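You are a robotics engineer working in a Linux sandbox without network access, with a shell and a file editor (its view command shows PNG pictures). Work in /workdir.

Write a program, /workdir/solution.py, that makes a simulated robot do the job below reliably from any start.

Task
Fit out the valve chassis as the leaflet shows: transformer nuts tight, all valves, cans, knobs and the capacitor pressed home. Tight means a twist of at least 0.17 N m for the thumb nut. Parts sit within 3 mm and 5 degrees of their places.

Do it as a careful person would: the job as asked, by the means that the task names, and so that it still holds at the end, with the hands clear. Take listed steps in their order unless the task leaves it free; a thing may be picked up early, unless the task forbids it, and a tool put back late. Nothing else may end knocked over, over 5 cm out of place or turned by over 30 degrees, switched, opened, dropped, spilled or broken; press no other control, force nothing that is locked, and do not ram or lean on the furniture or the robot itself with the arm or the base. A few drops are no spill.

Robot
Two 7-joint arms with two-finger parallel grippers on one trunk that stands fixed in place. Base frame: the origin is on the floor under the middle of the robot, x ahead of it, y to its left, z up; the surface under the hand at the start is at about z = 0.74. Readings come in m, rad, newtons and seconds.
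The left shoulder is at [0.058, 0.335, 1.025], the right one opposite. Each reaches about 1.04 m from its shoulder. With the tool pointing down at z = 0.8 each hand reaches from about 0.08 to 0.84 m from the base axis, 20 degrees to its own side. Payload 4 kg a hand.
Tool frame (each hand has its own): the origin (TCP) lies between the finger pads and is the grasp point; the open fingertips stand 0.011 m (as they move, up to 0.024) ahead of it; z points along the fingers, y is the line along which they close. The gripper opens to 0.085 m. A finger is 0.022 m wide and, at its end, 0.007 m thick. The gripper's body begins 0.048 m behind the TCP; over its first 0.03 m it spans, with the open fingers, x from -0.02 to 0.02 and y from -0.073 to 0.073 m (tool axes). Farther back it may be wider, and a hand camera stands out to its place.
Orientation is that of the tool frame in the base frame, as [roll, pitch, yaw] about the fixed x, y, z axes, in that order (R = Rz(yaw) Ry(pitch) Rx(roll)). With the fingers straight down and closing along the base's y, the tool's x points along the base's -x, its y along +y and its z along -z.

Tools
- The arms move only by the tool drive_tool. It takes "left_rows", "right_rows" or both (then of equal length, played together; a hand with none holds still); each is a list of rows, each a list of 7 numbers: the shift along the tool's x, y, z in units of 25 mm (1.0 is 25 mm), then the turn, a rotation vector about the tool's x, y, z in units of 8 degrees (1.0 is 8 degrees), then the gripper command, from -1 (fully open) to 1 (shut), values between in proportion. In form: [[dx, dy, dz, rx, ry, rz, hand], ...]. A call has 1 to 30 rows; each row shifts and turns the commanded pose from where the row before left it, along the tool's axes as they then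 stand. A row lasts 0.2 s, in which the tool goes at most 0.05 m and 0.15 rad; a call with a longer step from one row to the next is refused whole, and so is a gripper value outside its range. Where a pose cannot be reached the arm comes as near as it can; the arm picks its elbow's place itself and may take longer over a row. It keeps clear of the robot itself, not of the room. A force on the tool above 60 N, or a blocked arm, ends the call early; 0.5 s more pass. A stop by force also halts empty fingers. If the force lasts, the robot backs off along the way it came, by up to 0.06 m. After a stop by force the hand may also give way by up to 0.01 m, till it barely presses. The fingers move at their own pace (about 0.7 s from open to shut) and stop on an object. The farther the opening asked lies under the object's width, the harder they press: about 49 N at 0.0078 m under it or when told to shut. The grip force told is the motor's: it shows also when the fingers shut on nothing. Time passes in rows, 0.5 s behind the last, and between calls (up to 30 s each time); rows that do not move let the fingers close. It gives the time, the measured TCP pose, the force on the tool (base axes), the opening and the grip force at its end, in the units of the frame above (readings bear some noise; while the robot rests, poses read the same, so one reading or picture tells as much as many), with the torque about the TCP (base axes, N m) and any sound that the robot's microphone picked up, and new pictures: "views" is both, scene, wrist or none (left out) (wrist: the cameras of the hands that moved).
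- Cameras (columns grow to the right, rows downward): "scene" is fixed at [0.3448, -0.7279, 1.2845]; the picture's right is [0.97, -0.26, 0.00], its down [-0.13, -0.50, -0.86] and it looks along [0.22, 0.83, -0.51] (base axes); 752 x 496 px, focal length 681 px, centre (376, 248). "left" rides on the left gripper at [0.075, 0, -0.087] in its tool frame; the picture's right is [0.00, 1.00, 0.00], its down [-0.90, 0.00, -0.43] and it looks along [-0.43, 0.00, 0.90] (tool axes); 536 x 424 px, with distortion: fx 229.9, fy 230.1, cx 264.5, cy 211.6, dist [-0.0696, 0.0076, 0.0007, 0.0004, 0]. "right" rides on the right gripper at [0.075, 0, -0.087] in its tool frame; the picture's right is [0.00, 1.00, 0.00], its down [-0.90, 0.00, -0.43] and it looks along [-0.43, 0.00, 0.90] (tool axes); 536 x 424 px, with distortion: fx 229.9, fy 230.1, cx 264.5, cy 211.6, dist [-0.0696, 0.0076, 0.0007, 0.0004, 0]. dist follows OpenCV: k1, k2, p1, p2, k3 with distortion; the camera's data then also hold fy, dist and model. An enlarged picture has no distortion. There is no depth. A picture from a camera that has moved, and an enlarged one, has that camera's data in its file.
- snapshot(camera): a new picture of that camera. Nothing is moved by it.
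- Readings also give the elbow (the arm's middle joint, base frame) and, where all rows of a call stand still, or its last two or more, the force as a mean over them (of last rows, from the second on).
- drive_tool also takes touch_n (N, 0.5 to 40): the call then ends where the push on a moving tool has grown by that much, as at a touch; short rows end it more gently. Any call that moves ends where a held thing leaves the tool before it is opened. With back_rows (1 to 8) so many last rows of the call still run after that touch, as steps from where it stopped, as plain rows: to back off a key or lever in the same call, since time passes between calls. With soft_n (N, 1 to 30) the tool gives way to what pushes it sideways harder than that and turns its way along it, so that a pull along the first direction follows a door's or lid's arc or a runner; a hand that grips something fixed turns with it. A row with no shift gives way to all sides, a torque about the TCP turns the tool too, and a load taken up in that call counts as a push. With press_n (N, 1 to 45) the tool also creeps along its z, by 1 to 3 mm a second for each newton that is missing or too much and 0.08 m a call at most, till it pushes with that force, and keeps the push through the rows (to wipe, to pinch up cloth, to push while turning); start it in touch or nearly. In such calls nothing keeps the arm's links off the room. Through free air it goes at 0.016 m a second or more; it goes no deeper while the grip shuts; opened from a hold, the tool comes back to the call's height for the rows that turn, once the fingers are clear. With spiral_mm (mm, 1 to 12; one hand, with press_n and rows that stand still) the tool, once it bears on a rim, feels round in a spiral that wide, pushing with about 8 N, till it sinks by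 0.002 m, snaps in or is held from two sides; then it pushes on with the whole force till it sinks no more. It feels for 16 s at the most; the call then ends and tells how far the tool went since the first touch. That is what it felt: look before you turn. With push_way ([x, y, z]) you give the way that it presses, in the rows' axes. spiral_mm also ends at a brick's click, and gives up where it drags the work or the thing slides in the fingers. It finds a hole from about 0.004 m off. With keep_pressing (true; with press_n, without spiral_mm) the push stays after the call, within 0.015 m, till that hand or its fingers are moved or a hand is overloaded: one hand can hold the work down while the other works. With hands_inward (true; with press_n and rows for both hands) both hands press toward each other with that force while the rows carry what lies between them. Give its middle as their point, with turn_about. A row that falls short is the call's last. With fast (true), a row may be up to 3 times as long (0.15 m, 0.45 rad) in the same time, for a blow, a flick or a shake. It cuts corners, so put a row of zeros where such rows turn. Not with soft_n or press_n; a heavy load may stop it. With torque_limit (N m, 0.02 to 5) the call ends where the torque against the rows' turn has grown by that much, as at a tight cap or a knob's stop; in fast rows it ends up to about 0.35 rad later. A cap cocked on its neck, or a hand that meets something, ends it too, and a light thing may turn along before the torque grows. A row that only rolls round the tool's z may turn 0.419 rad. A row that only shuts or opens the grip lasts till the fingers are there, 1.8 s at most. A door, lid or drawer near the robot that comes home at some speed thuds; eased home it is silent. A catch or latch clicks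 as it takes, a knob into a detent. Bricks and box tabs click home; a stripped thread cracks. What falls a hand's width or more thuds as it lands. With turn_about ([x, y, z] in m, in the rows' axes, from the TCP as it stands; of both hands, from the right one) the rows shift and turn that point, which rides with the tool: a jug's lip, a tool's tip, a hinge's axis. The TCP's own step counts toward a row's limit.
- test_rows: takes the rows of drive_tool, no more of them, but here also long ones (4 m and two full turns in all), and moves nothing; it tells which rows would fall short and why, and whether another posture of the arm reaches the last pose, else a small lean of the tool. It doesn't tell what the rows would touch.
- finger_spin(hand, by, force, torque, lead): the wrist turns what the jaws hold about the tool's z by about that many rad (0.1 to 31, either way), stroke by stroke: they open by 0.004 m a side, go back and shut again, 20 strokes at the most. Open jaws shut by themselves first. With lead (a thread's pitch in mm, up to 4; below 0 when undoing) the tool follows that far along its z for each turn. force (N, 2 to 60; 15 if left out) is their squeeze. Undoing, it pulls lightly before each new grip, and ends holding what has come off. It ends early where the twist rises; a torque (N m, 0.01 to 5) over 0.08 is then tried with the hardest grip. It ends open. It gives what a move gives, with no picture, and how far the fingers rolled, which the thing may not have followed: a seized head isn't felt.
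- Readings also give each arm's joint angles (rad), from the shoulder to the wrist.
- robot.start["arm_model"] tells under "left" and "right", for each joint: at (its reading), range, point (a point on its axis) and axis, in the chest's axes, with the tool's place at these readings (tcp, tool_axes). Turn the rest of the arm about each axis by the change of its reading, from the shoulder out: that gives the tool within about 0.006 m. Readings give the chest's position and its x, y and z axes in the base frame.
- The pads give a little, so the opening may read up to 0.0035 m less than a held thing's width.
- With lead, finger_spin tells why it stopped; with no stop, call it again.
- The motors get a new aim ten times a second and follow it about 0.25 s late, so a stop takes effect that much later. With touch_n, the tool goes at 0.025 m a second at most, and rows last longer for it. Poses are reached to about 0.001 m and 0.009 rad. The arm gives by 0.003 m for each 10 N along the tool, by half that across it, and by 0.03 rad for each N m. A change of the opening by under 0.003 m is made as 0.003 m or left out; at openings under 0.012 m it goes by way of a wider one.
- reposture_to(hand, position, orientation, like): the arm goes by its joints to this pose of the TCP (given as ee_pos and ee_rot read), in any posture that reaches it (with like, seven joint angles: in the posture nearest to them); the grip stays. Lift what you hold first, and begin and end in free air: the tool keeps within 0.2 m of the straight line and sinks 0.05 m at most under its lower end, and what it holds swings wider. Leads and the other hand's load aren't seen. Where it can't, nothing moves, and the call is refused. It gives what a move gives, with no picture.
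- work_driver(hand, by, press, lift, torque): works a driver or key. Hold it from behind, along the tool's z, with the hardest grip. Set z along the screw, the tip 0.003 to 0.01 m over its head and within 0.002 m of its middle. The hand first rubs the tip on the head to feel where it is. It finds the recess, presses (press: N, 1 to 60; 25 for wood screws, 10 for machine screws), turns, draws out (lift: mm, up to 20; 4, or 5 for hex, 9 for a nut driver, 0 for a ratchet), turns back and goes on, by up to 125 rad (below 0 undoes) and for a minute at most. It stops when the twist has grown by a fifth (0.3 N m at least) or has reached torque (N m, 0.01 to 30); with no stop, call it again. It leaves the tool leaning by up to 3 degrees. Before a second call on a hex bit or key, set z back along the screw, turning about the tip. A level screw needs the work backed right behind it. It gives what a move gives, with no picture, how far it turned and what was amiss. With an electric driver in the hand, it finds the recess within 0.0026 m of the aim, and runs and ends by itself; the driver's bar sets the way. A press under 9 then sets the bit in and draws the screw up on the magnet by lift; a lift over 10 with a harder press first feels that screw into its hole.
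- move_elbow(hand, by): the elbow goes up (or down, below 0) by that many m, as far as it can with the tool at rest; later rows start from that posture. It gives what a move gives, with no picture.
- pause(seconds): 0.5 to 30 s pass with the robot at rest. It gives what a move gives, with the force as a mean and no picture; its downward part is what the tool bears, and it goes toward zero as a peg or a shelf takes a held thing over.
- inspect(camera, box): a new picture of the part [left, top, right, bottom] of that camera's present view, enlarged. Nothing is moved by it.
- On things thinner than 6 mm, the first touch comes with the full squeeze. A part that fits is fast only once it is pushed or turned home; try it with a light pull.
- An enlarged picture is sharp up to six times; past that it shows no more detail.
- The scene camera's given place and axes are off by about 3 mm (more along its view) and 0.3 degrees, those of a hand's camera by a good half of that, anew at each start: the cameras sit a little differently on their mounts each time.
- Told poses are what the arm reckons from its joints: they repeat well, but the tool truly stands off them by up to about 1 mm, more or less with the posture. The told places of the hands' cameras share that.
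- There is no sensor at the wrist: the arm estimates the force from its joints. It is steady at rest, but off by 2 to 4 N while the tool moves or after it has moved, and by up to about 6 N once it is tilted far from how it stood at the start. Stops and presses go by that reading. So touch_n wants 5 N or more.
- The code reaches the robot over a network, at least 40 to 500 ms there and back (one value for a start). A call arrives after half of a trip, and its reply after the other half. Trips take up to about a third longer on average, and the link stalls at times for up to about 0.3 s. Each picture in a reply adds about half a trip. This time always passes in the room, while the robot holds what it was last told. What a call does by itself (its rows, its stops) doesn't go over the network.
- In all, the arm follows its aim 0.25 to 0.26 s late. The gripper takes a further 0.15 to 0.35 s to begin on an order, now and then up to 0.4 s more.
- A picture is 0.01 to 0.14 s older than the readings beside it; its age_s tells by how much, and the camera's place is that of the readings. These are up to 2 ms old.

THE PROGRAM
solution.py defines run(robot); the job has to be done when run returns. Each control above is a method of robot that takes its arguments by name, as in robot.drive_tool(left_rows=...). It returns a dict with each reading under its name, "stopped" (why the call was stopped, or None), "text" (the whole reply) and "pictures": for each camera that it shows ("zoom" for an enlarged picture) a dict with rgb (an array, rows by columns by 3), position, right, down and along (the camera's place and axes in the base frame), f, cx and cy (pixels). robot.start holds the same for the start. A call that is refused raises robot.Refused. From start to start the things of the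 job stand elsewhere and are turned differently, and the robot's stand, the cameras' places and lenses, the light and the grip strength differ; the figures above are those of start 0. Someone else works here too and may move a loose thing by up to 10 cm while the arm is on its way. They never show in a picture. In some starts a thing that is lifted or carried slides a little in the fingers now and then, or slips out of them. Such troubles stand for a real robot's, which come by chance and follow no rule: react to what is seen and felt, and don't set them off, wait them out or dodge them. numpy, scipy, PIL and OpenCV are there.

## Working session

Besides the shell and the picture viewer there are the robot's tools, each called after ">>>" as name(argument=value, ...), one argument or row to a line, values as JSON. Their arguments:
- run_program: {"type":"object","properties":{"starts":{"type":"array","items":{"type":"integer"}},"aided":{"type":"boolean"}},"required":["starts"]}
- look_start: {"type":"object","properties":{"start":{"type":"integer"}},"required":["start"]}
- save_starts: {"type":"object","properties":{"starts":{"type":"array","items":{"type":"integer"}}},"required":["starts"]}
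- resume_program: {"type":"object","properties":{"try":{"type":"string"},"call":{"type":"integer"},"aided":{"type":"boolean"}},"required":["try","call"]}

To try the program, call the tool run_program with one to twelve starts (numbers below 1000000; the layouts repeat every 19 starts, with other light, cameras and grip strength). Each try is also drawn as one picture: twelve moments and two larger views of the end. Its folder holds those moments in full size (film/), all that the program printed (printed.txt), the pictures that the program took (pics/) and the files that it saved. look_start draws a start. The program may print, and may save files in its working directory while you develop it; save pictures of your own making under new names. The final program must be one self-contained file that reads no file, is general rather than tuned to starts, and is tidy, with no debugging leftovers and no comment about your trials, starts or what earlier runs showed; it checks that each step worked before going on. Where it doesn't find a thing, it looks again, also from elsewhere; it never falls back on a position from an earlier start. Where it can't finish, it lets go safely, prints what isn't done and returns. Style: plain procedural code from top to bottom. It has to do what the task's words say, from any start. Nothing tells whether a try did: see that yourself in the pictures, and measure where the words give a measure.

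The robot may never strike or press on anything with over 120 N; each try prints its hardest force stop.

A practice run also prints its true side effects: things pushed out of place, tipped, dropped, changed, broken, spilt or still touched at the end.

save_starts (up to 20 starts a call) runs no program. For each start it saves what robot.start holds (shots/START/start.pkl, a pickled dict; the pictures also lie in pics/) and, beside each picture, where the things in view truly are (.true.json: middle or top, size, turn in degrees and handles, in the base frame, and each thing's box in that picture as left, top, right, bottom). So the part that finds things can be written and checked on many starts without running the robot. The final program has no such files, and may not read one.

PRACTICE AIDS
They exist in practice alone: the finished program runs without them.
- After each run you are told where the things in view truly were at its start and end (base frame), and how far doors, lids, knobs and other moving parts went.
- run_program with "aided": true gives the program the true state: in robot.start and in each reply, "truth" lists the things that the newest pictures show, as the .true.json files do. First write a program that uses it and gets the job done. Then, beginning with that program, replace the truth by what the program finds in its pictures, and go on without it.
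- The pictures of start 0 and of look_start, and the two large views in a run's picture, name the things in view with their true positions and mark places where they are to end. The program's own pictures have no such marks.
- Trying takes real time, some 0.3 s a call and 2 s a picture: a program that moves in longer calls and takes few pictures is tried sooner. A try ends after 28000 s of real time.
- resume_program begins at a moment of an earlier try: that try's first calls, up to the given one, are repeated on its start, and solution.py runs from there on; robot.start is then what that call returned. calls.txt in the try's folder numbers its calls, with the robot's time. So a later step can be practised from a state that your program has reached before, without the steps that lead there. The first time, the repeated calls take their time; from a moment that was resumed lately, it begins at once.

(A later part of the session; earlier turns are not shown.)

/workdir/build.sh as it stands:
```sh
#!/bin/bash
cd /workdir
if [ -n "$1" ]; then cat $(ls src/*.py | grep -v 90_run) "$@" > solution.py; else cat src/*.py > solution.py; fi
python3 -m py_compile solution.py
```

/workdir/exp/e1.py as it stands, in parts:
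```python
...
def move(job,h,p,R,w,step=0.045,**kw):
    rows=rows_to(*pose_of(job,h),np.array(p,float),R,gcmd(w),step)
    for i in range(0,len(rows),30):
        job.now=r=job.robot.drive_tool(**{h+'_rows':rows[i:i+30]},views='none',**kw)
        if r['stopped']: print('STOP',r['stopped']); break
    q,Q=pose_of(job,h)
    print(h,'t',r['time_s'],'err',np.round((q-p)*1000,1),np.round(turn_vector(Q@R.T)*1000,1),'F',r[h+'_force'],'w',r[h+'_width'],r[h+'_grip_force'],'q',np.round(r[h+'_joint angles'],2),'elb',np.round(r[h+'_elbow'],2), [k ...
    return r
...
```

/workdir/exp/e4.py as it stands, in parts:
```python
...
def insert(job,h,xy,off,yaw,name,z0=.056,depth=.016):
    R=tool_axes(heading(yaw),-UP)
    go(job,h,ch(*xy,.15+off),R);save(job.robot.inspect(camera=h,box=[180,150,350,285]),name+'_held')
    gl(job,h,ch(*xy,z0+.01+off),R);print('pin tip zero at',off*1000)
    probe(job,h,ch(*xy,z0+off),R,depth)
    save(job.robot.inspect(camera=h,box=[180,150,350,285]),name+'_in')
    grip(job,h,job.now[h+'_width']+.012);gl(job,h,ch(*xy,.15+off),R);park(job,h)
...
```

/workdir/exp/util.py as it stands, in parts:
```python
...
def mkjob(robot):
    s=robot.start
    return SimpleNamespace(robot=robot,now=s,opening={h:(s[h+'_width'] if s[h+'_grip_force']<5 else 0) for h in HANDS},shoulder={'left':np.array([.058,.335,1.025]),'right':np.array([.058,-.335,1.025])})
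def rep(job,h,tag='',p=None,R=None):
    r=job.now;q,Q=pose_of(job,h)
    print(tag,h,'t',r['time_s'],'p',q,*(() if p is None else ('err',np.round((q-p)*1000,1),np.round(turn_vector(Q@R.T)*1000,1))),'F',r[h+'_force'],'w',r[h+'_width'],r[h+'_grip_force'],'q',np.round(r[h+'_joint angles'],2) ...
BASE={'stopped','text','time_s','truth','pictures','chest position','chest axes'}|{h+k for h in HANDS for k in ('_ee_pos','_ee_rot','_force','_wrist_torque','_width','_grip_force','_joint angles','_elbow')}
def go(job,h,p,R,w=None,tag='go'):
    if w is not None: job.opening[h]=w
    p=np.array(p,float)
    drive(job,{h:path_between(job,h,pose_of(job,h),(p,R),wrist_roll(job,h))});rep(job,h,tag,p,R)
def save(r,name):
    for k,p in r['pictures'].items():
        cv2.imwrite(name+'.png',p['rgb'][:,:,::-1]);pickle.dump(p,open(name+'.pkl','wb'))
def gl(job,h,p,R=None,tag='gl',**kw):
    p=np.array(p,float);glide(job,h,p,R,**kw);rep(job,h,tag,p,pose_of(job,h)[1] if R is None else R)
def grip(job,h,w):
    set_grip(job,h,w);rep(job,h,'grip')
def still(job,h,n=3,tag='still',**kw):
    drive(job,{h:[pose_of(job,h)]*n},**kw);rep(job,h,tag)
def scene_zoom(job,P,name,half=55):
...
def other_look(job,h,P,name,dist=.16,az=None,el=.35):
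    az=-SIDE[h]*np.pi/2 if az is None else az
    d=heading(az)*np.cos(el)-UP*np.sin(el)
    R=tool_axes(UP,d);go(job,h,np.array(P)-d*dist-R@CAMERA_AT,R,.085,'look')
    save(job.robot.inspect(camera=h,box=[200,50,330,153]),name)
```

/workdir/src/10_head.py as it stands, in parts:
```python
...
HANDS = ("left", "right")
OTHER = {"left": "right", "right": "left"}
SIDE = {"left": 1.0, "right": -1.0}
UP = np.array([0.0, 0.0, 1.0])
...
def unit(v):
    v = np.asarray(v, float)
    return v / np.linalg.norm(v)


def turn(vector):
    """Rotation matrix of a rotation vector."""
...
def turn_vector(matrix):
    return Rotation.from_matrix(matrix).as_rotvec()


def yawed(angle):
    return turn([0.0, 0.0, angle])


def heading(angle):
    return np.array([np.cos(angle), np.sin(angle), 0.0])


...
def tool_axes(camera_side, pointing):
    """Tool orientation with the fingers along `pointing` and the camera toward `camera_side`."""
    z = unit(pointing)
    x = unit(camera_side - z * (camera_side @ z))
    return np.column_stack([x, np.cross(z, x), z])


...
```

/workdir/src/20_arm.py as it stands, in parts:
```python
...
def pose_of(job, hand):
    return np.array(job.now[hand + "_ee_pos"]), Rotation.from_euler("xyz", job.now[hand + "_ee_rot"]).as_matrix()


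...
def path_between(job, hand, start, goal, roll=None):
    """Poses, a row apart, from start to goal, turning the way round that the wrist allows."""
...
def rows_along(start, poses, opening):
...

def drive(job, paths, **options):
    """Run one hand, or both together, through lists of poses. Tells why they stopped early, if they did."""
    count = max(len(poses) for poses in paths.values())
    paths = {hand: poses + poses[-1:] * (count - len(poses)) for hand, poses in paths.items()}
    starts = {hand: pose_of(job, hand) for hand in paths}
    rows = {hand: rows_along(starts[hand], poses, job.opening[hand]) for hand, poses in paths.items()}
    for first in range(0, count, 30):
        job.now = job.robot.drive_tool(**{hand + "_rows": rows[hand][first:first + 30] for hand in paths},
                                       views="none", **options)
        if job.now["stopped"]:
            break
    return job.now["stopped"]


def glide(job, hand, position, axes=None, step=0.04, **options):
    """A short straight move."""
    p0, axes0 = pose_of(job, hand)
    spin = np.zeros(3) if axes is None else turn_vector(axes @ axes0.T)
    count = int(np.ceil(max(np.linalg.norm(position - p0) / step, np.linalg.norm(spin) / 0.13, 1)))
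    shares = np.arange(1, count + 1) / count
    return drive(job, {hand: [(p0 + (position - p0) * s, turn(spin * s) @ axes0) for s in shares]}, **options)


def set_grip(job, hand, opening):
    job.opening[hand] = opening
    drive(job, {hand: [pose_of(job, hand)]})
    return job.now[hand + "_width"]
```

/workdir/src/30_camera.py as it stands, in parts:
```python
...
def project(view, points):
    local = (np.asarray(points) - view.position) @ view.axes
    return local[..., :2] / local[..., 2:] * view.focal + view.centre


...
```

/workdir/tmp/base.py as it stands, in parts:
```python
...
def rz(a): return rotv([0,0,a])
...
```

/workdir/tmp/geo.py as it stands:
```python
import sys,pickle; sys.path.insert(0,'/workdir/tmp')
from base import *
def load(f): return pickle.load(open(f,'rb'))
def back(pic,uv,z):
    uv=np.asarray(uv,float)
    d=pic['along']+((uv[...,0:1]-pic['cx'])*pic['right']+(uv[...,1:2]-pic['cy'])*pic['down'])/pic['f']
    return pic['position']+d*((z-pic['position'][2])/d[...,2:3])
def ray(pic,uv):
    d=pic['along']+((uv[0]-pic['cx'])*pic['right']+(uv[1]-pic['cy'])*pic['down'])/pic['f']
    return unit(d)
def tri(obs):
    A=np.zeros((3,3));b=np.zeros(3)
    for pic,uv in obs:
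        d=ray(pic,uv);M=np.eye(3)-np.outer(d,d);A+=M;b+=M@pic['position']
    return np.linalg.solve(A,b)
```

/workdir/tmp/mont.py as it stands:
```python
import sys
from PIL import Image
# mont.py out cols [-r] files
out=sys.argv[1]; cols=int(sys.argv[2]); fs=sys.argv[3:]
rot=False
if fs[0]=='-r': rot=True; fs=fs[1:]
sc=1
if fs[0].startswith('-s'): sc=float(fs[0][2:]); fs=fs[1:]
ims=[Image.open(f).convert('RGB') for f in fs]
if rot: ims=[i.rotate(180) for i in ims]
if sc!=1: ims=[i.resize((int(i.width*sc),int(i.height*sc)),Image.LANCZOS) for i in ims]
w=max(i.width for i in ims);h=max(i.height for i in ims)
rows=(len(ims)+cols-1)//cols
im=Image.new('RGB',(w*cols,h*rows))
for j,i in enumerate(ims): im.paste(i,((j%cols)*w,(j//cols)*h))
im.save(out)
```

```bash
cd /workdir/runs/011_start21; sed 's/q \[[^]]*\]//; s/.left_mean force.*right_mean force.: \[[^]]*\]//' printed.txt | grep -v '^   z' | sed -n 1,62p | cut -c1-190
```

```text
park right t 5.4 p [ 0.4196 -0.4     0.9995] err [-0.4  0.  -0.5] [ 1.6 -2.  -2. ] F [0.3, 1.0, -0.5] w 0.0851 0.0  None {}
go left t 10.6 p [0.681  0.3831 0.8991] err [ 0.   0.1 -0.9] [ 1.7  1.9 -2.2] F [-0.2, -1.2, -1.2] w 0.0752 0.0  None {}
gl left t 11.9 p [0.6818 0.382  0.8017] err [ 0.8 -1.   1.7] [-1.9 -4.9 -3.2] F [0.0, -1.5, -0.7] w 0.0752 0.3  None {}
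gl left t 13.8 p [0.6801 0.3825 0.7692] err [-0.9 -0.5 -0.8] [1.9 4.9 5.8] F [-0.9, -2.0, 1.0] w 0.0752 0.0  None {}
grip left t 15.8 p [0.6801 0.383  0.7693] F [-1.7, -2.7, 3.7] w 0.052 60.8  None {}
gl left t 17.2 p [0.6802 0.3842 0.8792] err [-0.8  1.2 -0.8] [-6.6  0.5 -4.2] F [-0.2, 0.7, -4.7] w 0.052 60.3  None {}
go left t 18.8 p [0.6173 0.2079 0.8805] err [ 1.3 -0.1  0.5] [4.6 2.  3. ] F [-1.7, -1.4, -6.4] w 0.052 60.8  None {}
gl left t 19.7 p [0.6159 0.2074 0.8653] err [-0.1 -0.6 -0.7] [-3.6 -4.   2. ] F [-2.1, -1.0, -6.4] w 0.052 60.9  None {}
gl left t 23.5 p [0.6156 0.2077 0.8152] err [-0.4 -0.3  5.2] [ 1.6 -2.   2. ] F [0.7, -0.5, -5.6] w 0.052 60.9  stopped in row 14 (left hand): the force on the tool changed by as much as was
grip left t 24.8 p [0.6157 0.2077 0.8155] F [-0.2, -1.0, -0.4] w 0.0704 0.2  None {}
gl left t 26.4 p [0.6161 0.2083 0.9399] err [ 0.1  0.3 -0.1] [ 1.6 -2.   3. ] F [-0.7, -0.2, -0.2] w 0.0704 0.0  None {}
go left t 28.8 p [0.425  0.2972 0.9   ] err [1.2 0.  0. ] [1.6 0.  3. ] F [1.1, -0.6, 0.7] w 0.0405 0.0  None {}
gl left t 30.4 p [0.4232 0.2966 0.7802] err [-0.6 -0.6  0.2] [1.6 2.  2. ] F [-0.8, -1.0, 1.2] w 0.0405 0.0  None {}
gl left t 31.3 p [0.4238 0.2969 0.7685] err [ 0.  -0.3  0. ] [-6.6  5.  -7. ] F [0.4, -0.7, -0.8] w 0.0405 0.0  None {}
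grip left t 32.8 p [0.4238 0.2969 0.7687] F [0.4, -1.2, -0.8] w 0.0248 61.2  None {}
gl left t 34.2 p [0.4226 0.2971 0.9001] err [-1.2 -0.1  0.1] [0.4 0.  2. ] F [-0.5, -0.6, -1.1] w 0.0248 61.3  None {}
go left t 36.1 p [0.5914 0.2077 0.9005] err [ 1.4 -0.3  0.5] [ 1.6 -2.   3. ] F [-0.9, 0.2, -0.2] w 0.0248 61.6  None {}
gl left t 37.1 p [0.5892 0.2081 0.8625] err [-0.8  0.1 -1. ] [0.4 0.  3. ] F [0.0, -0.8, -0.3] w 0.0248 61.4  None {}
gl left t 39.0 p [0.5899 0.2087 0.8546] err [-0.1  0.7  8.1] [-0.4  0.  -5. ] F [-0.8, -1.0, -0.1] w 0.0248 61.9  stopped in row 6 (left hand): the force on the tool changed by as much as wa
spin left t 103.9 p [0.5894 0.2093 0.8517] F [-0.2, -1.4, 0.3] w 0.0375 0.1  None {, 'fingers rolled': 16.232, 'strokes': 6}
gl left t 105.2 p [0.5897 0.2077 0.9403] err [-0.3 -0.3  0.3] [0. 0. 0.] F [0.1, -0.8, -0.1] w 0.0405 0.1  None {}
go left t 111.3 p [0.3897 0.207  0.8994] err [-0.6  0.  -0.6] [-1.6 -4.   5. ] F [0.0, -0.3, -0.8] w 0.0405 0.1  None {}
gl left t 112.5 p [0.3901 0.2067 0.7801] err [-0.2 -0.3  0.1] [-0.4  3.   2. ] F [-1.2, -1.0, 0.8] w 0.0405 0.1  None {}
gl left t 113.4 p [0.3899 0.2071 0.7686] err [-0.4  0.1  0.1] [-0.6  3.  -7. ] F [0.0, -1.3, 0.0] w 0.0405 0.2  None {}
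grip left t 114.8 p [0.3907 0.2064 0.7691] F [0.5, -0.6, 0.4] w 0.0248 61.7  None {}
gl left t 116.3 p [0.3889 0.207  0.8987] err [-1.4  0.  -1.3] [-1.6 -3.   2. ] F [-1.0, 0.6, 0.1] w 0.0 43.4  stopped in row 4 (left hand): the held thing left the tool; the commanded pose i
go left t 118.1 p [0.6426 0.2087 0.8995] err [ 0.6  0.7 -0.5] [0.6 6.  3. ] F [0.4, -1.4, -1.8] w 0.0 43.7  None {}
gl left t 119.2 p [0.6413 0.2074 0.8634] err [-0.7 -0.6 -0.1] [-1.6 -3.  -7. ] F [-1.7, -1.8, -0.8] w 0.0 43.2  None {}
gl left t 121.5 p [0.643  0.2079 0.8546] err [ 1.  -0.1  8.1] [-1.6 -4.   2. ] F [-0.7, -0.8, 0.3] w 0.0 42.8  stopped in row 9 (left hand): the force on the tool changed by as much as was a
spin left t 123.7 p [0.643  0.2079 0.8546] F [-0.5, -0.9, -0.1] w 0.0 43.8  the jaws are shut, and hold nothing {, 'fingers rolled': 0.0, 'strokes': 0}
gl left t 125.0 p [0.641  0.2076 0.9401] err [-1.  -0.4  0.1] [0. 0. 0.] F [-0.5, -0.9, -0.2] w 0.04 0.1  None {}
park left t 127.8 p [0.4209 0.3997 1.0009] err [ 0.9 -0.3  0.9] [1.6 0.  2. ] F [-0.8, -0.9, 0.5] w 0.04 0.0  None {}
go left t 130.8 p [0.7456 0.1836 0.8849] err [-0.7 -1.1 -0.6] [ 0.8  1.7 -5.5] F [-0.8, -0.8, -0.8] w 0.0449 0.1  None {}
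gl left t 132.8 p [0.7464 0.1851 0.7951] err [ 0.1  0.4 -0.4] [-0.3 -0.2  3.5] F [-1.1, -0.5, -1.1] w 0.0449 0.0  None {}
gl left t 134.7 p [0.7461 0.1859 0.7654] err [-0.2  1.2 -0.1] [-0.3 -0.2  3.5] F [-0.5, -0.7, -0.1] w 0.0449 0.1  None {}
grip left t 136.7 p [0.7461 0.1859 0.7659] F [-0.9, -0.5, 0.2] w 0.0308 62.3  None {}
gl left t 138.4 p [0.7469 0.1843 0.9161] err [ 0.6 -0.4  0.6] [ 5.8  1.3 -5.5] F [-1.4, -0.3, -2.5] w 0.0308 62.4  None {}
go left t 142.0 p [0.4192 0.1063 0.927 ] err [-0.8 -0.8 -0.1] [-8.6 -2.6  7.8] F [-0.8, -0.3, -0.8] w 0.0308 61.8  None {}
go right t 147.5 p [0.4199 0.0314 0.9883] err [-0.1 -0.  -0.3] [-1.8  2.  -1.6] F [-1.3, 0.0, 0.0] w 0.0453 0.1  None {}
gl right t 150.3 p [0.419  0.0694 0.9511] err [-1.  -0.2  0.7] [0.2 0.  1.6] F [-0.5, -0.6, 1.1] w 0.0453 0.1  None {}
grip right t 152.0 p [0.4198 0.0692 0.9504] F [-1.2, -4.2, 1.4] w 0.0308 61.5  None {}
grip left t 153.3 p [0.42   0.1059 0.9266] F [0.0, -0.5, 0.5] w 0.0508 0.1  None {}
gl left t 154.3 p [0.4193 0.1566 0.9764] err [-0.7  0.  -0.2] [0. 0. 0.] F [0.0, 0.4, 0.7] w 0.0508 0.1  None {}
park left t 158.4 p [0.4206 0.3995 0.9992] err [ 0.6 -0.5 -0.8] [ 1.6  3.  -3. ] F [-1.5, -0.5, -1.6] w 0.0508 0.1  None {}
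go right t 164.3 p [0.5285 0.2009 0.948 ] err [-7.5 -7.1 -3. ] [  39.3   -6.5 -127.9] F [0.3, 0.8, -0.1] w 0.0308 62.3  None {'right hand out of reach, approached as far as the arm can': 'ro
gl right t 166.5 p [0.5362 0.2089 0.868 ] err [0.2 0.9 1. ] [ 3.6 -2.  -5. ] F [0.7, 1.3, 0.4] w 0.0308 61.4  None {}
pin tip zero at 61.00000000000001
grip right t 191.1 p [0.536  0.2085 0.839 ] F [0.2, 1.1, -0.1] w 0.0432 0.0  None {}
gl right t 193.1 p [0.5315 0.2029 0.8624] err [ -4.5  -5.1 -88.6] [-22.7  15.9  11.2] F [1.4, 1.4, -0.7] w 0.0432 0.0  None {'right hand out of reach, approached as far as the arm can': 'row
park right t 198.2 p [ 0.4213 -0.3998  0.9988] err [ 1.3  0.2 -1.2] [-0.4  1.   0. ] F [0.5, 1.0, -0.8] w 0.0432 0.0  None {'heard': 'pop'}
go right t 200.9 p [0.4099 0.0307 0.886 ] err [0.2 1.4 0.5] [ 1.1  1.2 -4.8] F [0.4, 1.0, -0.4] w 0.0465 0.2  None {}
gl right t 203.0 p [0.4092 0.0281 0.7962] err [-0.5 -1.2  0.7] [1.1 1.2 7.2] F [0.0, 1.5, 0.2] w 0.0465 0.0  None {}
gl right t 204.8 p [0.4095 0.0291 0.7653] err [-0.2 -0.2 -0.2] [-0.4  2.5 -2.8] F [-0.3, 1.1, -1.0] w 0.0465 0.1  None {}
grip right t 207.0 p [0.4096 0.0292 0.7657] F [-0.3, 1.3, -0.9] w 0.0299 61.7  None {}
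gl right t 208.5 p [0.4091 0.0291 0.9157] err [-0.6 -0.2  0.2] [ 3.3 -0.8 -1.8] F [-0.4, 2.1, -0.6] w 0.0299 62.4  None {}
go right t 212.9 p [ 0.4198 -0.1073  0.9274] err [-0.2 -0.2  0.3] [-3.4  0.3  2.1] F [-0.4, 0.7, -0.1] w 0.0299 61.5  None {}
go left t 219.2 p [ 0.419  -0.0275  0.9941] err [-1.  -0.3  1.3] [ 3.8 -0.  -0.6] F [0.9, -1.1, -0.5] w 0.0449 0.1  None {}
gl left t 222.0 p [ 0.4203 -0.0649  0.9542] err [ 0.3  0.5 -0.4] [-5.2  0.  -1.6] F [0.8, 0.3, 1.0] w 0.0449 0.0  None {}
grip left t 224.0 p [ 0.4205 -0.0636  0.9536] F [1.0, 3.7, 0.6] w 0.0292 61.9  None {}
grip right t 225.2 p [ 0.4203 -0.1064  0.9268] F [-0.9, -1.5, 2.0] w 0.0513 0.0  None {}
gl right t 226.3 p [ 0.4192 -0.1573  0.977 ] err [-0.8 -0.7  0.4] [0. 0. 0.] F [-2.0, -0.4, 2.0] w 0.0513 0.0  None {}
park right t 229.6 p [ 0.4218 -0.4005  0.9994] err [ 1.8 -0.5 -0.6] [1.6 3.  5. ] F [0.2, 1.7, 0.3] w 0.0513 0.1  None {}
```

```bash
cd /workdir/runs/011_start21; grep -n -B2 -E 'out of reach|err \[ -5.8' printed.txt | sed 's/.left_mean force.*right_mean force.: \[[^]]*\]//' | cut -c1-520; cd /workdir; cat > tmp/q.py <<'E'
import sys; sys.path.insert(0,'/workdir/tmp')
from geo import *
p=load('/workdir/runs/010_start2/side.pkl')
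C=np.array([.5895,.1,.74]);Rc=rz(np.radians(-90))
for s in (0,.052):
  for z in (.045,.08,.085,.09,.095,.1):
    print(s,z,project(p,C+Rc@np.array([-.108,s,z])))
import pickle
s=pickle.load(open('shots/2/start.pkl','rb'))
print(s['arm_model']['left'])
E
python3 tmp/q.py; python3 tmp/mont.py tmp/m.png 3 runs/010_start2/side.png runs/011_start21/large_held.png runs/011_start21/large_in.png
```

```text
43-gl left t 154.3 p [0.4193 0.1566 0.9764] err [-0.7  0.  -0.2] [0. 0. 0.] F [0.0, 0.4, 0.7] w 0.0508 0.1 q [-0.24  0.35 -0.14  2.03 -0.87  1.07 -0.9 ] None {}
44-park left t 158.4 p [0.4206 0.3995 0.9992] err [ 0.6 -0.5 -0.8] [ 1.6  3.  -3. ] F [-1.5, -0.5, -1.6] w 0.0508 0.1 q [-0.3   0.2  -0.13  1.8   0.03  1.15  0.16] None {}
45:go right t 164.3 p [0.5285 0.2009 0.948 ] err [-7.5 -7.1 -3. ] [  39.3   -6.5 -127.9] F [0.3, 0.8, -0.1] w 0.0308 62.3 q [ 0.83  1.23 -0.14  0.04  0.12  1.83 -0.97] None {'right hand out of reach, approached as far as the arm can': 'row 24 (row 24: joint 4 at its end (1 is at the shoulder); short by 0.008 m and 0.105 rad)'}
--
64-   z 101.0 act 99.3 [2.2, 3.2, 29.0]  
65-grip right t 191.1 p [0.536  0.2085 0.839 ] F [0.2, 1.1, -0.1] w 0.0432 0.0 q [ 0.83  1.29 -0.1   0.26  0.1   1.59 -0.86] None {}
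66:gl right t 193.1 p [0.5315 0.2029 0.8624] err [ -4.5  -5.1 -88.6] [-22.7  15.9  11.2] F [1.4, 1.4, -0.7] w 0.0432 0.0 q [ 0.85  1.35 -0.    0.04  0.    1.78 -0.84] None {'right hand out of reach, approached as far as the arm can': 'row 2 (row 2: joint 4 at its end (1 is at the shoulder); short by 0.025 m and 0.0 rad)'}
--
124-   z 109.0 act 115.3 [-2.8, 15.1, 41.3]  
125-grip left t 313.9 p [0.6429 0.0302 0.8553] F [0.1, 0.2, -1.0] w 0.0324 0.1 q [ 0.37  1.02 -0.3   0.85  0.27  1.3  -0.6 ] None {}
126:gl left t 315.1 p [0.6362 0.0244 0.9263] err [ -5.8  -5.6 -32.7] [-12.5  24.1  -9.8] F [-0.2, 0.0, -0.7] w 0.0324 0.1 q [ 0.38  0.98 -0.31  0.7   0.23  1.5  -0.57] None {}
--
159-   z 89.0 act 90.2 [-4.0, 17.0, 41.1]  
160-grip left t 377.0 p [0.5886 0.0608 0.8301] F [-0.6, -0.8, -1.5] w 0.0308 0.1 q [ 0.29  0.91 -0.38  1.21  0.34  1.08 -0.69] None {}
161:gl left t 379.1 p [0.5822 0.0529 0.9101] err [ -5.8  -7.1 -28.9] [-19.5  23.1  -8.8] F [-0.3, 0.0, 1.1] w 0.0308 0.1 q [ 0.28  0.83 -0.41  1.11  0.28  1.27 -0.65] None {}
162-park left t 382.3 p [0.4204 0.3991 0.9993] err [ 0.4 -0.9 -0.7] [-1.6 -1.  -3. ] F [-0.7, -0.7, -0.2] w 0.0308 0.1 q [-0.53  0.22 -0.41  1.79  0.09  1.15  0.09] None {}
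163:look right t 394.1 p [ 0.4273 -0.1438  0.9024] err [  5.1 -12.4  -1.8] [-210.1 -202.4  179. ] F [-1.2, 0.2, 2.5] w 0.0851 0.0 q [-0.92  0.98 -1.19  2.53 -3.06  0.38 -1.68] None {'right hand out of reach, approached as far as the arm can': 'row 7 (row 7: joint 4, 5 at its end (1 is at the shoulder); short by 0.004 m and 0.07 rad)'}
0 0.045 [169.32252806 342.9618168 ]
0 0.08 [157.14147775 224.64226029]
0 0.085 [155.14584402 205.25784828]
0 0.09 [153.07559263 185.14864427]
0 0.095 [150.92645888 164.27322336]
0 0.1 [148.69384674 142.58694253]
0.052 0.045 [350.09214994 342.74794243]
0.052 0.08 [360.71147395 224.44236593]
0.052 0.085 [362.45116999 205.06111883]
0.052 0.09 [364.2558907  184.95545826]
0.052 0.095 [366.12935115 164.08399609]
0.052 0.1 [368.07555493 142.40213015]
{'at': [-0.42394, 0.5592, -0.76288, 1.3994, 0.38764, 1.33518, 2.78677], 'range': [[-3.05433, 3.05433], [-2.19911, 2.19911], [-3.05433, 3.05433], [0.03491, 2.53073], [-3.05433, 3.05433], [-2.04204, 2.04204], [-3.05433, 3.05433]], 'point': [[0.06, 0.33, -0.1284], [0.0578, 0.3349, 0.0], [0.1569, 0.3866, 0.1783], [0.2571, 0.4268, 0.359], [0.4459, 0.3512, 0.3127], [0.5425, 0.3155, 0.288], [0.5425, 0.3155, 0.1205]], 'axis': [[0.0, 0.0, -1.0], [-0.4113, 0.9115, 0.0], [0.4836, 0.2182, 0.8477], [0.2367, 0.8998, -0.3666], [0.9128, -0.3352, -0.2333], [0.3449, 0.9386, 0.001], [0.0005, 0.0009, -1.0]], 'slides': [False, False, False, False, False, False, False], 'tcp': [0.5426, 0.3156, -0.0215], 'tool_axes': [[-1.0, -0.0026, -0.0005], [-0.0026, 1.0, 0.0009], [0.0005, 0.0009, -1.0]]}
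```

View /workdir/tmp/m.png

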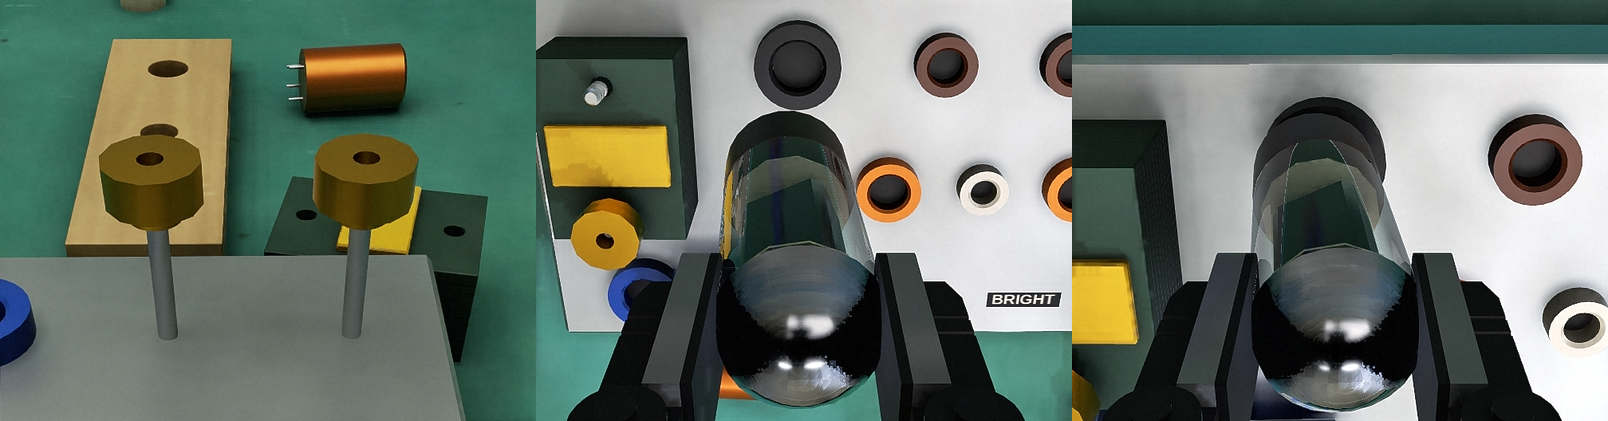

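```bash
cd /workdir
python3 - <<'E'
import re
s=open('/workdir/src/20_arm.py').read()
a=s.index('def drive(');b=s.index('# ----',a) if '# ----' in s[a:] else len(s)
new='''def drive(job, paths, **options):
    """Run one hand, or both together, through lists of poses. Tells why they stopped early, if they did."""
    count = max(len(poses) for poses in paths.values())
    paths = {hand: poses + poses[-1:] * (count - len(poses)) for hand, poses in paths.items()}
    rows = {hand: rows_along(job.aim[hand], poses, job.opening[hand]) for hand, poses in paths.items()}
    for first in range(0, count, 30):
        job.now = job.robot.drive_tool(**{hand + "_rows": rows[hand][first:first + 30] for hand in paths},
                                       views="none", **options)
        if job.now["stopped"]:
            break
    for hand, poses in paths.items():
        job.aim[hand] = pose_of(job, hand) if job.now["stopped"] or "press_n" in options else poses[-1]
    return job.now["stopped"]


def glide(job, hand, position, axes=None, step=0.04, **options):
    """A short straight move."""
    p0, axes0 = job.aim[hand]
    spin = np.zeros(3) if axes is None else turn_vector(axes @ axes0.T)
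    count = int(np.ceil(max(np.linalg.norm(position - p0) / step, np.linalg.norm(spin) / 0.13, 1)))
    shares = np.arange(1, count + 1) / count
    return drive(job, {hand: [(p0 + (position - p0) * s, turn(spin * s) @ axes0) for s in shares]}, **options)


def set_grip(job, hand, opening):
    job.opening[hand] = opening
    drive(job, {hand: [job.aim[hand]]})
    return job.now[hand + "_width"]

'''
open('/workdir/src/20_arm.py','w').write(s[:a]+new)
u=open('/workdir/exp/util.py').read()
u=u.replace("import pickle\n","import pickle,os,time\nT0=time.time()\n",1)
u=u.replace("    return SimpleNamespace(robot=robot,now=s,","    job=SimpleNamespace(robot=robot,now=s,").replace("-.335,1.025])})\n","-.335,1.025])})\n    job.aim={h:pose_of(job,h) for h in HANDS};return job\n")
u=u.replace("path_between(job,h,pose_of(job,h),","path_between(job,h,job.aim[h],").replace("[pose_of(job,h)]*n","[job.aim[h]]*n").replace("pose_of(job,h)[1] if R is None","job.aim[h][1] if R is None")
u=u.replace("print(tag,h,'t',r['time_s'],","print(tag,h,'t',r['time_s'],'real',round(time.time()-T0),").replace("'q',np.round(r[h+'_joint angles'],2),r['stopped'], {k:r[k] for k in r if k not in BASE and 'allow' not in k})","(r['stopped'] or '')[-150:], {k:r[k] for k in r if k not in BASE and 'allow' not in k and 'stopped' not in k and OTHER[h]+'_mean' not in k})")
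open('/workdir/exp/util.py','w').write(u)
E
cat > exp/e5.py <<'E'
C=np.array([.59,.1,.74]);Rc=yawed(np.radians(-90))
ch=lambda *p:C+Rc@np.array(p)
def park(job,h): go(job,h,[.42,.4*SIDE[h],1.0],tool_axes(heading(0),-UP),tag='park')
def held(job,h): return job.now[h+'_width']>.01 and job.now[h+'_grip_force']>20
def transfer(job,g,c,top,L,r,sg,name):
    k=OTHER[g];a=heading(np.radians(top));c=np.array(c)
    R=tool_axes(-a,-UP);gp=c+a*(sg-L/2);gp[2]=.74+.0255
    go(job,g,gp+[0,0,.08],R,2*r+.014);gl(job,g,gp,R);grip(job,g,0);gl(job,g,gp+[0,0,.12],R)
    s=SIDE[k];H=np.array([.42,-.1*s,.92]);A=unit([0,s,1]);Z=unit([0,s,-1])
    if held(job,g): go(job,g,H-Z*(.0255-r),tool_axes(-A,Z))
    if not held(job,g): print('LOST');job.opening[g]=.04;park(job,g);return None
    save(job.robot.inspect(camera=g,box=[180,170,350,305]),name+'_giver')
    Rv=tool_axes(np.array([-1.,0,0]),-A)
    sr=max(sg+.015,L-.028)
    go(job,k,H+A*(L-sg+.05),Rv,2*r+.014);save(job.robot.inspect(camera=k,box=[180,120,350,255]),name+'_taker');gl(job,k,H+A*(sr-sg+.024),Rv);grip(job,k,0);grip(job,g,2*r+.02)
    gl(job,g,H-Z*.08);park(job,g)
    return sr+.024
def insert(job,h,xy,off,yaw,name,z0=.056,press=25,top=None,**kw):
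    if off is None: return
    R=tool_axes(heading(yaw),-UP)
    go(job,h,ch(*xy,.13+off),R)
    if not held(job,h): print('LOST');job.opening[h]=.04;park(job,h);return
    save(job.robot.inspect(camera=h,box=[180,150,350,285]),name+'_held')
    gl(job,h,ch(*xy,z0+.006+off),R);print(name,'tip zero at',off+.74)
    gl(job,h,ch(*xy,z0-.03+off),R,touch_n=6,step=.004)
    still(job,h,press_n=press,**kw)
    still(job,h,n=5,press_n=press+8)
    save(job.robot.inspect(camera=h,box=[180,150,350,285]),name+'_in')
    grip(job,h,job.now[h+'_width']+.012);gl(job,h,job.aim[h][0]+UP*.045)
    if top:
        grip(job,h,0);gl(job,h,ch(*xy,top+.0245+.004),R);gl(job,h,ch(*xy,top+.0245-.004),R,touch_n=6,step=.002);still(job,h,n=8,press_n=45);gl(job,h,job.aim[h][0]+UP*.045)
    park(job,h)
def flat(job,h,n,xy,name,z):
    R=tool_axes(heading(0),-UP)
    go(job,h,[*n,.85],R,.04);gl(job,h,[*n,.74+.0245+.004],R);grip(job,h,0);gl(job,h,[*n,.9],R)
    if held(job,h): go(job,h,ch(*xy,.16),R)
    if not held(job,h): print('LOST');return False
    gl(job,h,ch(*xy,z+.0285+.004),R);gl(job,h,ch(*xy,z-.02+.0285),R,touch_n=6,step=.002);return True
def run(robot):
    job=mkjob(robot);h='left';k=int(os.getcwd().split('start')[-1])//19%4
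    park(job,'right')
    if k==0:
        R=tool_axes(heading(np.radians(-4)),-UP)
        go(job,h,[.681,.383,.86],R,.075);gl(job,h,[.681,.383,.770],R);grip(job,h,0);gl(job,h,[.681,.383,.88],R)
        R=tool_axes(heading(0),-UP)
        go(job,h,ch(-.108,.026,.135),R);gl(job,h,ch(-.108,.026,.030+.040),R,touch_n=12,step=.004);grip(job,h,.07);gl(job,h,ch(-.108,.026,.2),R)
        if flat(job,h,[.4238,.2972],(-.108,0),'nut',.091):
            def roll(by,dz,**kw):
                n=int(np.ceil(abs(by)/.41));p,R=job.aim[h]
                drive(job,{h:[(p,R@yawed(by*(i+1)/n)) for i in range(n)]},**kw);rep(job,h,'roll');print(job.now[h+'_joint angles'],job.now[h+'_wrist_torque'])
            grip(job,h,.034);roll(-2.2,0)
            for i in range(4):
                grip(job,h,.0225);roll(5,0,press_n=4,torque_limit=.15);grip(job,h,.034);roll(-5,0)
            save(robot.inspect(camera=h,box=[200,200,330,303]),'nut_mid')
            for i in range(3):
                job.now=robot.finger_spin(hand=h,by=20,force=15,torque=.25,lead=.8);rep(job,h,'spin');print(job.now['stopped'])
                if job.now['stopped']: break
            job.aim[h]=pose_of(job,h);job.opening[h]=.04;save(robot.inspect(camera=h,box=[200,200,330,303]),'nut_end')
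            gl(job,h,ch(-.108,0,.2),None)
    if k==1:
        off=transfer(job,'right',[.414,-.037,.749],212,.051,.0095,.010,'small');insert(job,'left',(.04,-.002),off,0,'small',top=.0985)
        off=transfer(job,'right',[.4,-.341,.753],30,.059,.013,.014,'scr');insert(job,'left',(.04,-.002),off,0,'scr',z0=.075,top=.11)
        if flat(job,h,[.547,.592],(.02,-.057),'knob',.0605):
            still(job,h,press_n=25,spiral_mm=3);still(job,h,n=5,press_n=33);grip(job,h,.04);gl(job,h,ch(.02,-.057,.2),None)
        park(job,h);other_look(job,'right',ch(.04,-.02,.07),'side',dist=.2,az=1.,el=.5)
    if k==2:
        off=transfer(job,'right',[.404,.023,.755],228,.089,.0155,.036,'large');insert(job,'left',(-.038,.052),off,0,'large',spiral_mm=4,top=.1365)
        off=transfer(job,'left',[.458,.171,.753],-93,.056,.013,.014,'coil');insert(job,'right',(.08,-.002),off,np.pi/2,'coil',top=.1035)
    if k==3:
        off=transfer(job,'right',[.414,-.037,.749],212,.051,.0095,.010,'small');insert(job,'left',(.0425,-.001),off,0,'small',spiral_mm=4)
        off=transfer(job,'right',[.4,-.341,.753],210,.059,.013,.014,'scr');insert(job,'left',(.04,-.002),off,0,'scr',z0=.075,top=.11)
        if flat(job,h,[.547,.592],(.02,-.057),'knob',.0605):
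            still(job,h,n=5,press_n=25);still(job,h,n=5,press_n=33);grip(job,h,.04);gl(job,h,ch(.02,-.057,.2),None)
        park(job,h);other_look(job,'right',ch(.04,-.02,.07),'side',dist=.2,az=1.,el=.5)
E
./build.sh exp/util.py exp/e5.py; python3 - <<'E'
import pickle,cv2
p=pickle.load(open('/workdir/runs/011_start21/scr.pkl','rb'))
cv2.imwrite('/workdir/tmp/m.png',cv2.resize(p['rgb'][90:200,210:320,::-1],None,fx=6,fy=6,interpolation=cv2.INTER_CUBIC))
E
```

```text
(no output)
```

View /workdir/tmp/m.png

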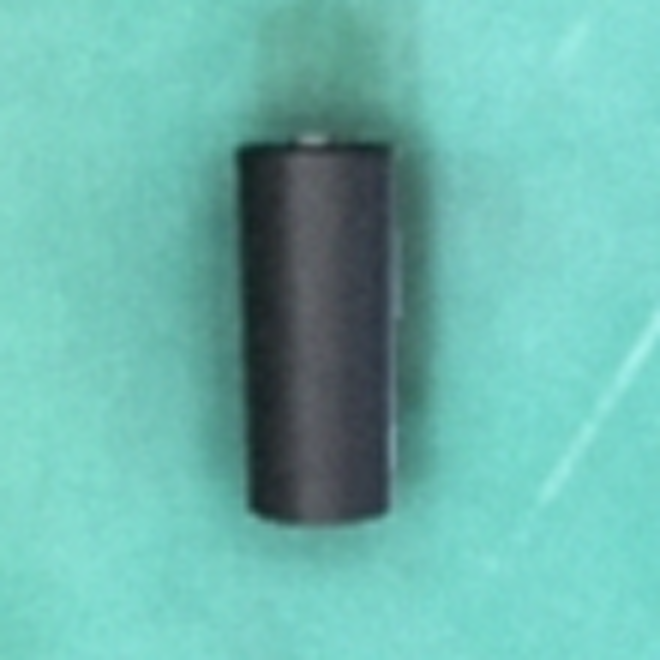

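```bash
cd /workdir && sed -i "s/\[.4,-.341,.753\],210,.059,.013,.014,'scr');insert(job,'left',(.04,-.002)/[.4,-.341,.753],30,.059,.013,.014,'scr');insert(job,'left',(.0415,-.001)/" exp/e5.py && ./build.sh exp/util.py exp/e5.py
```

```text
(no output)
```

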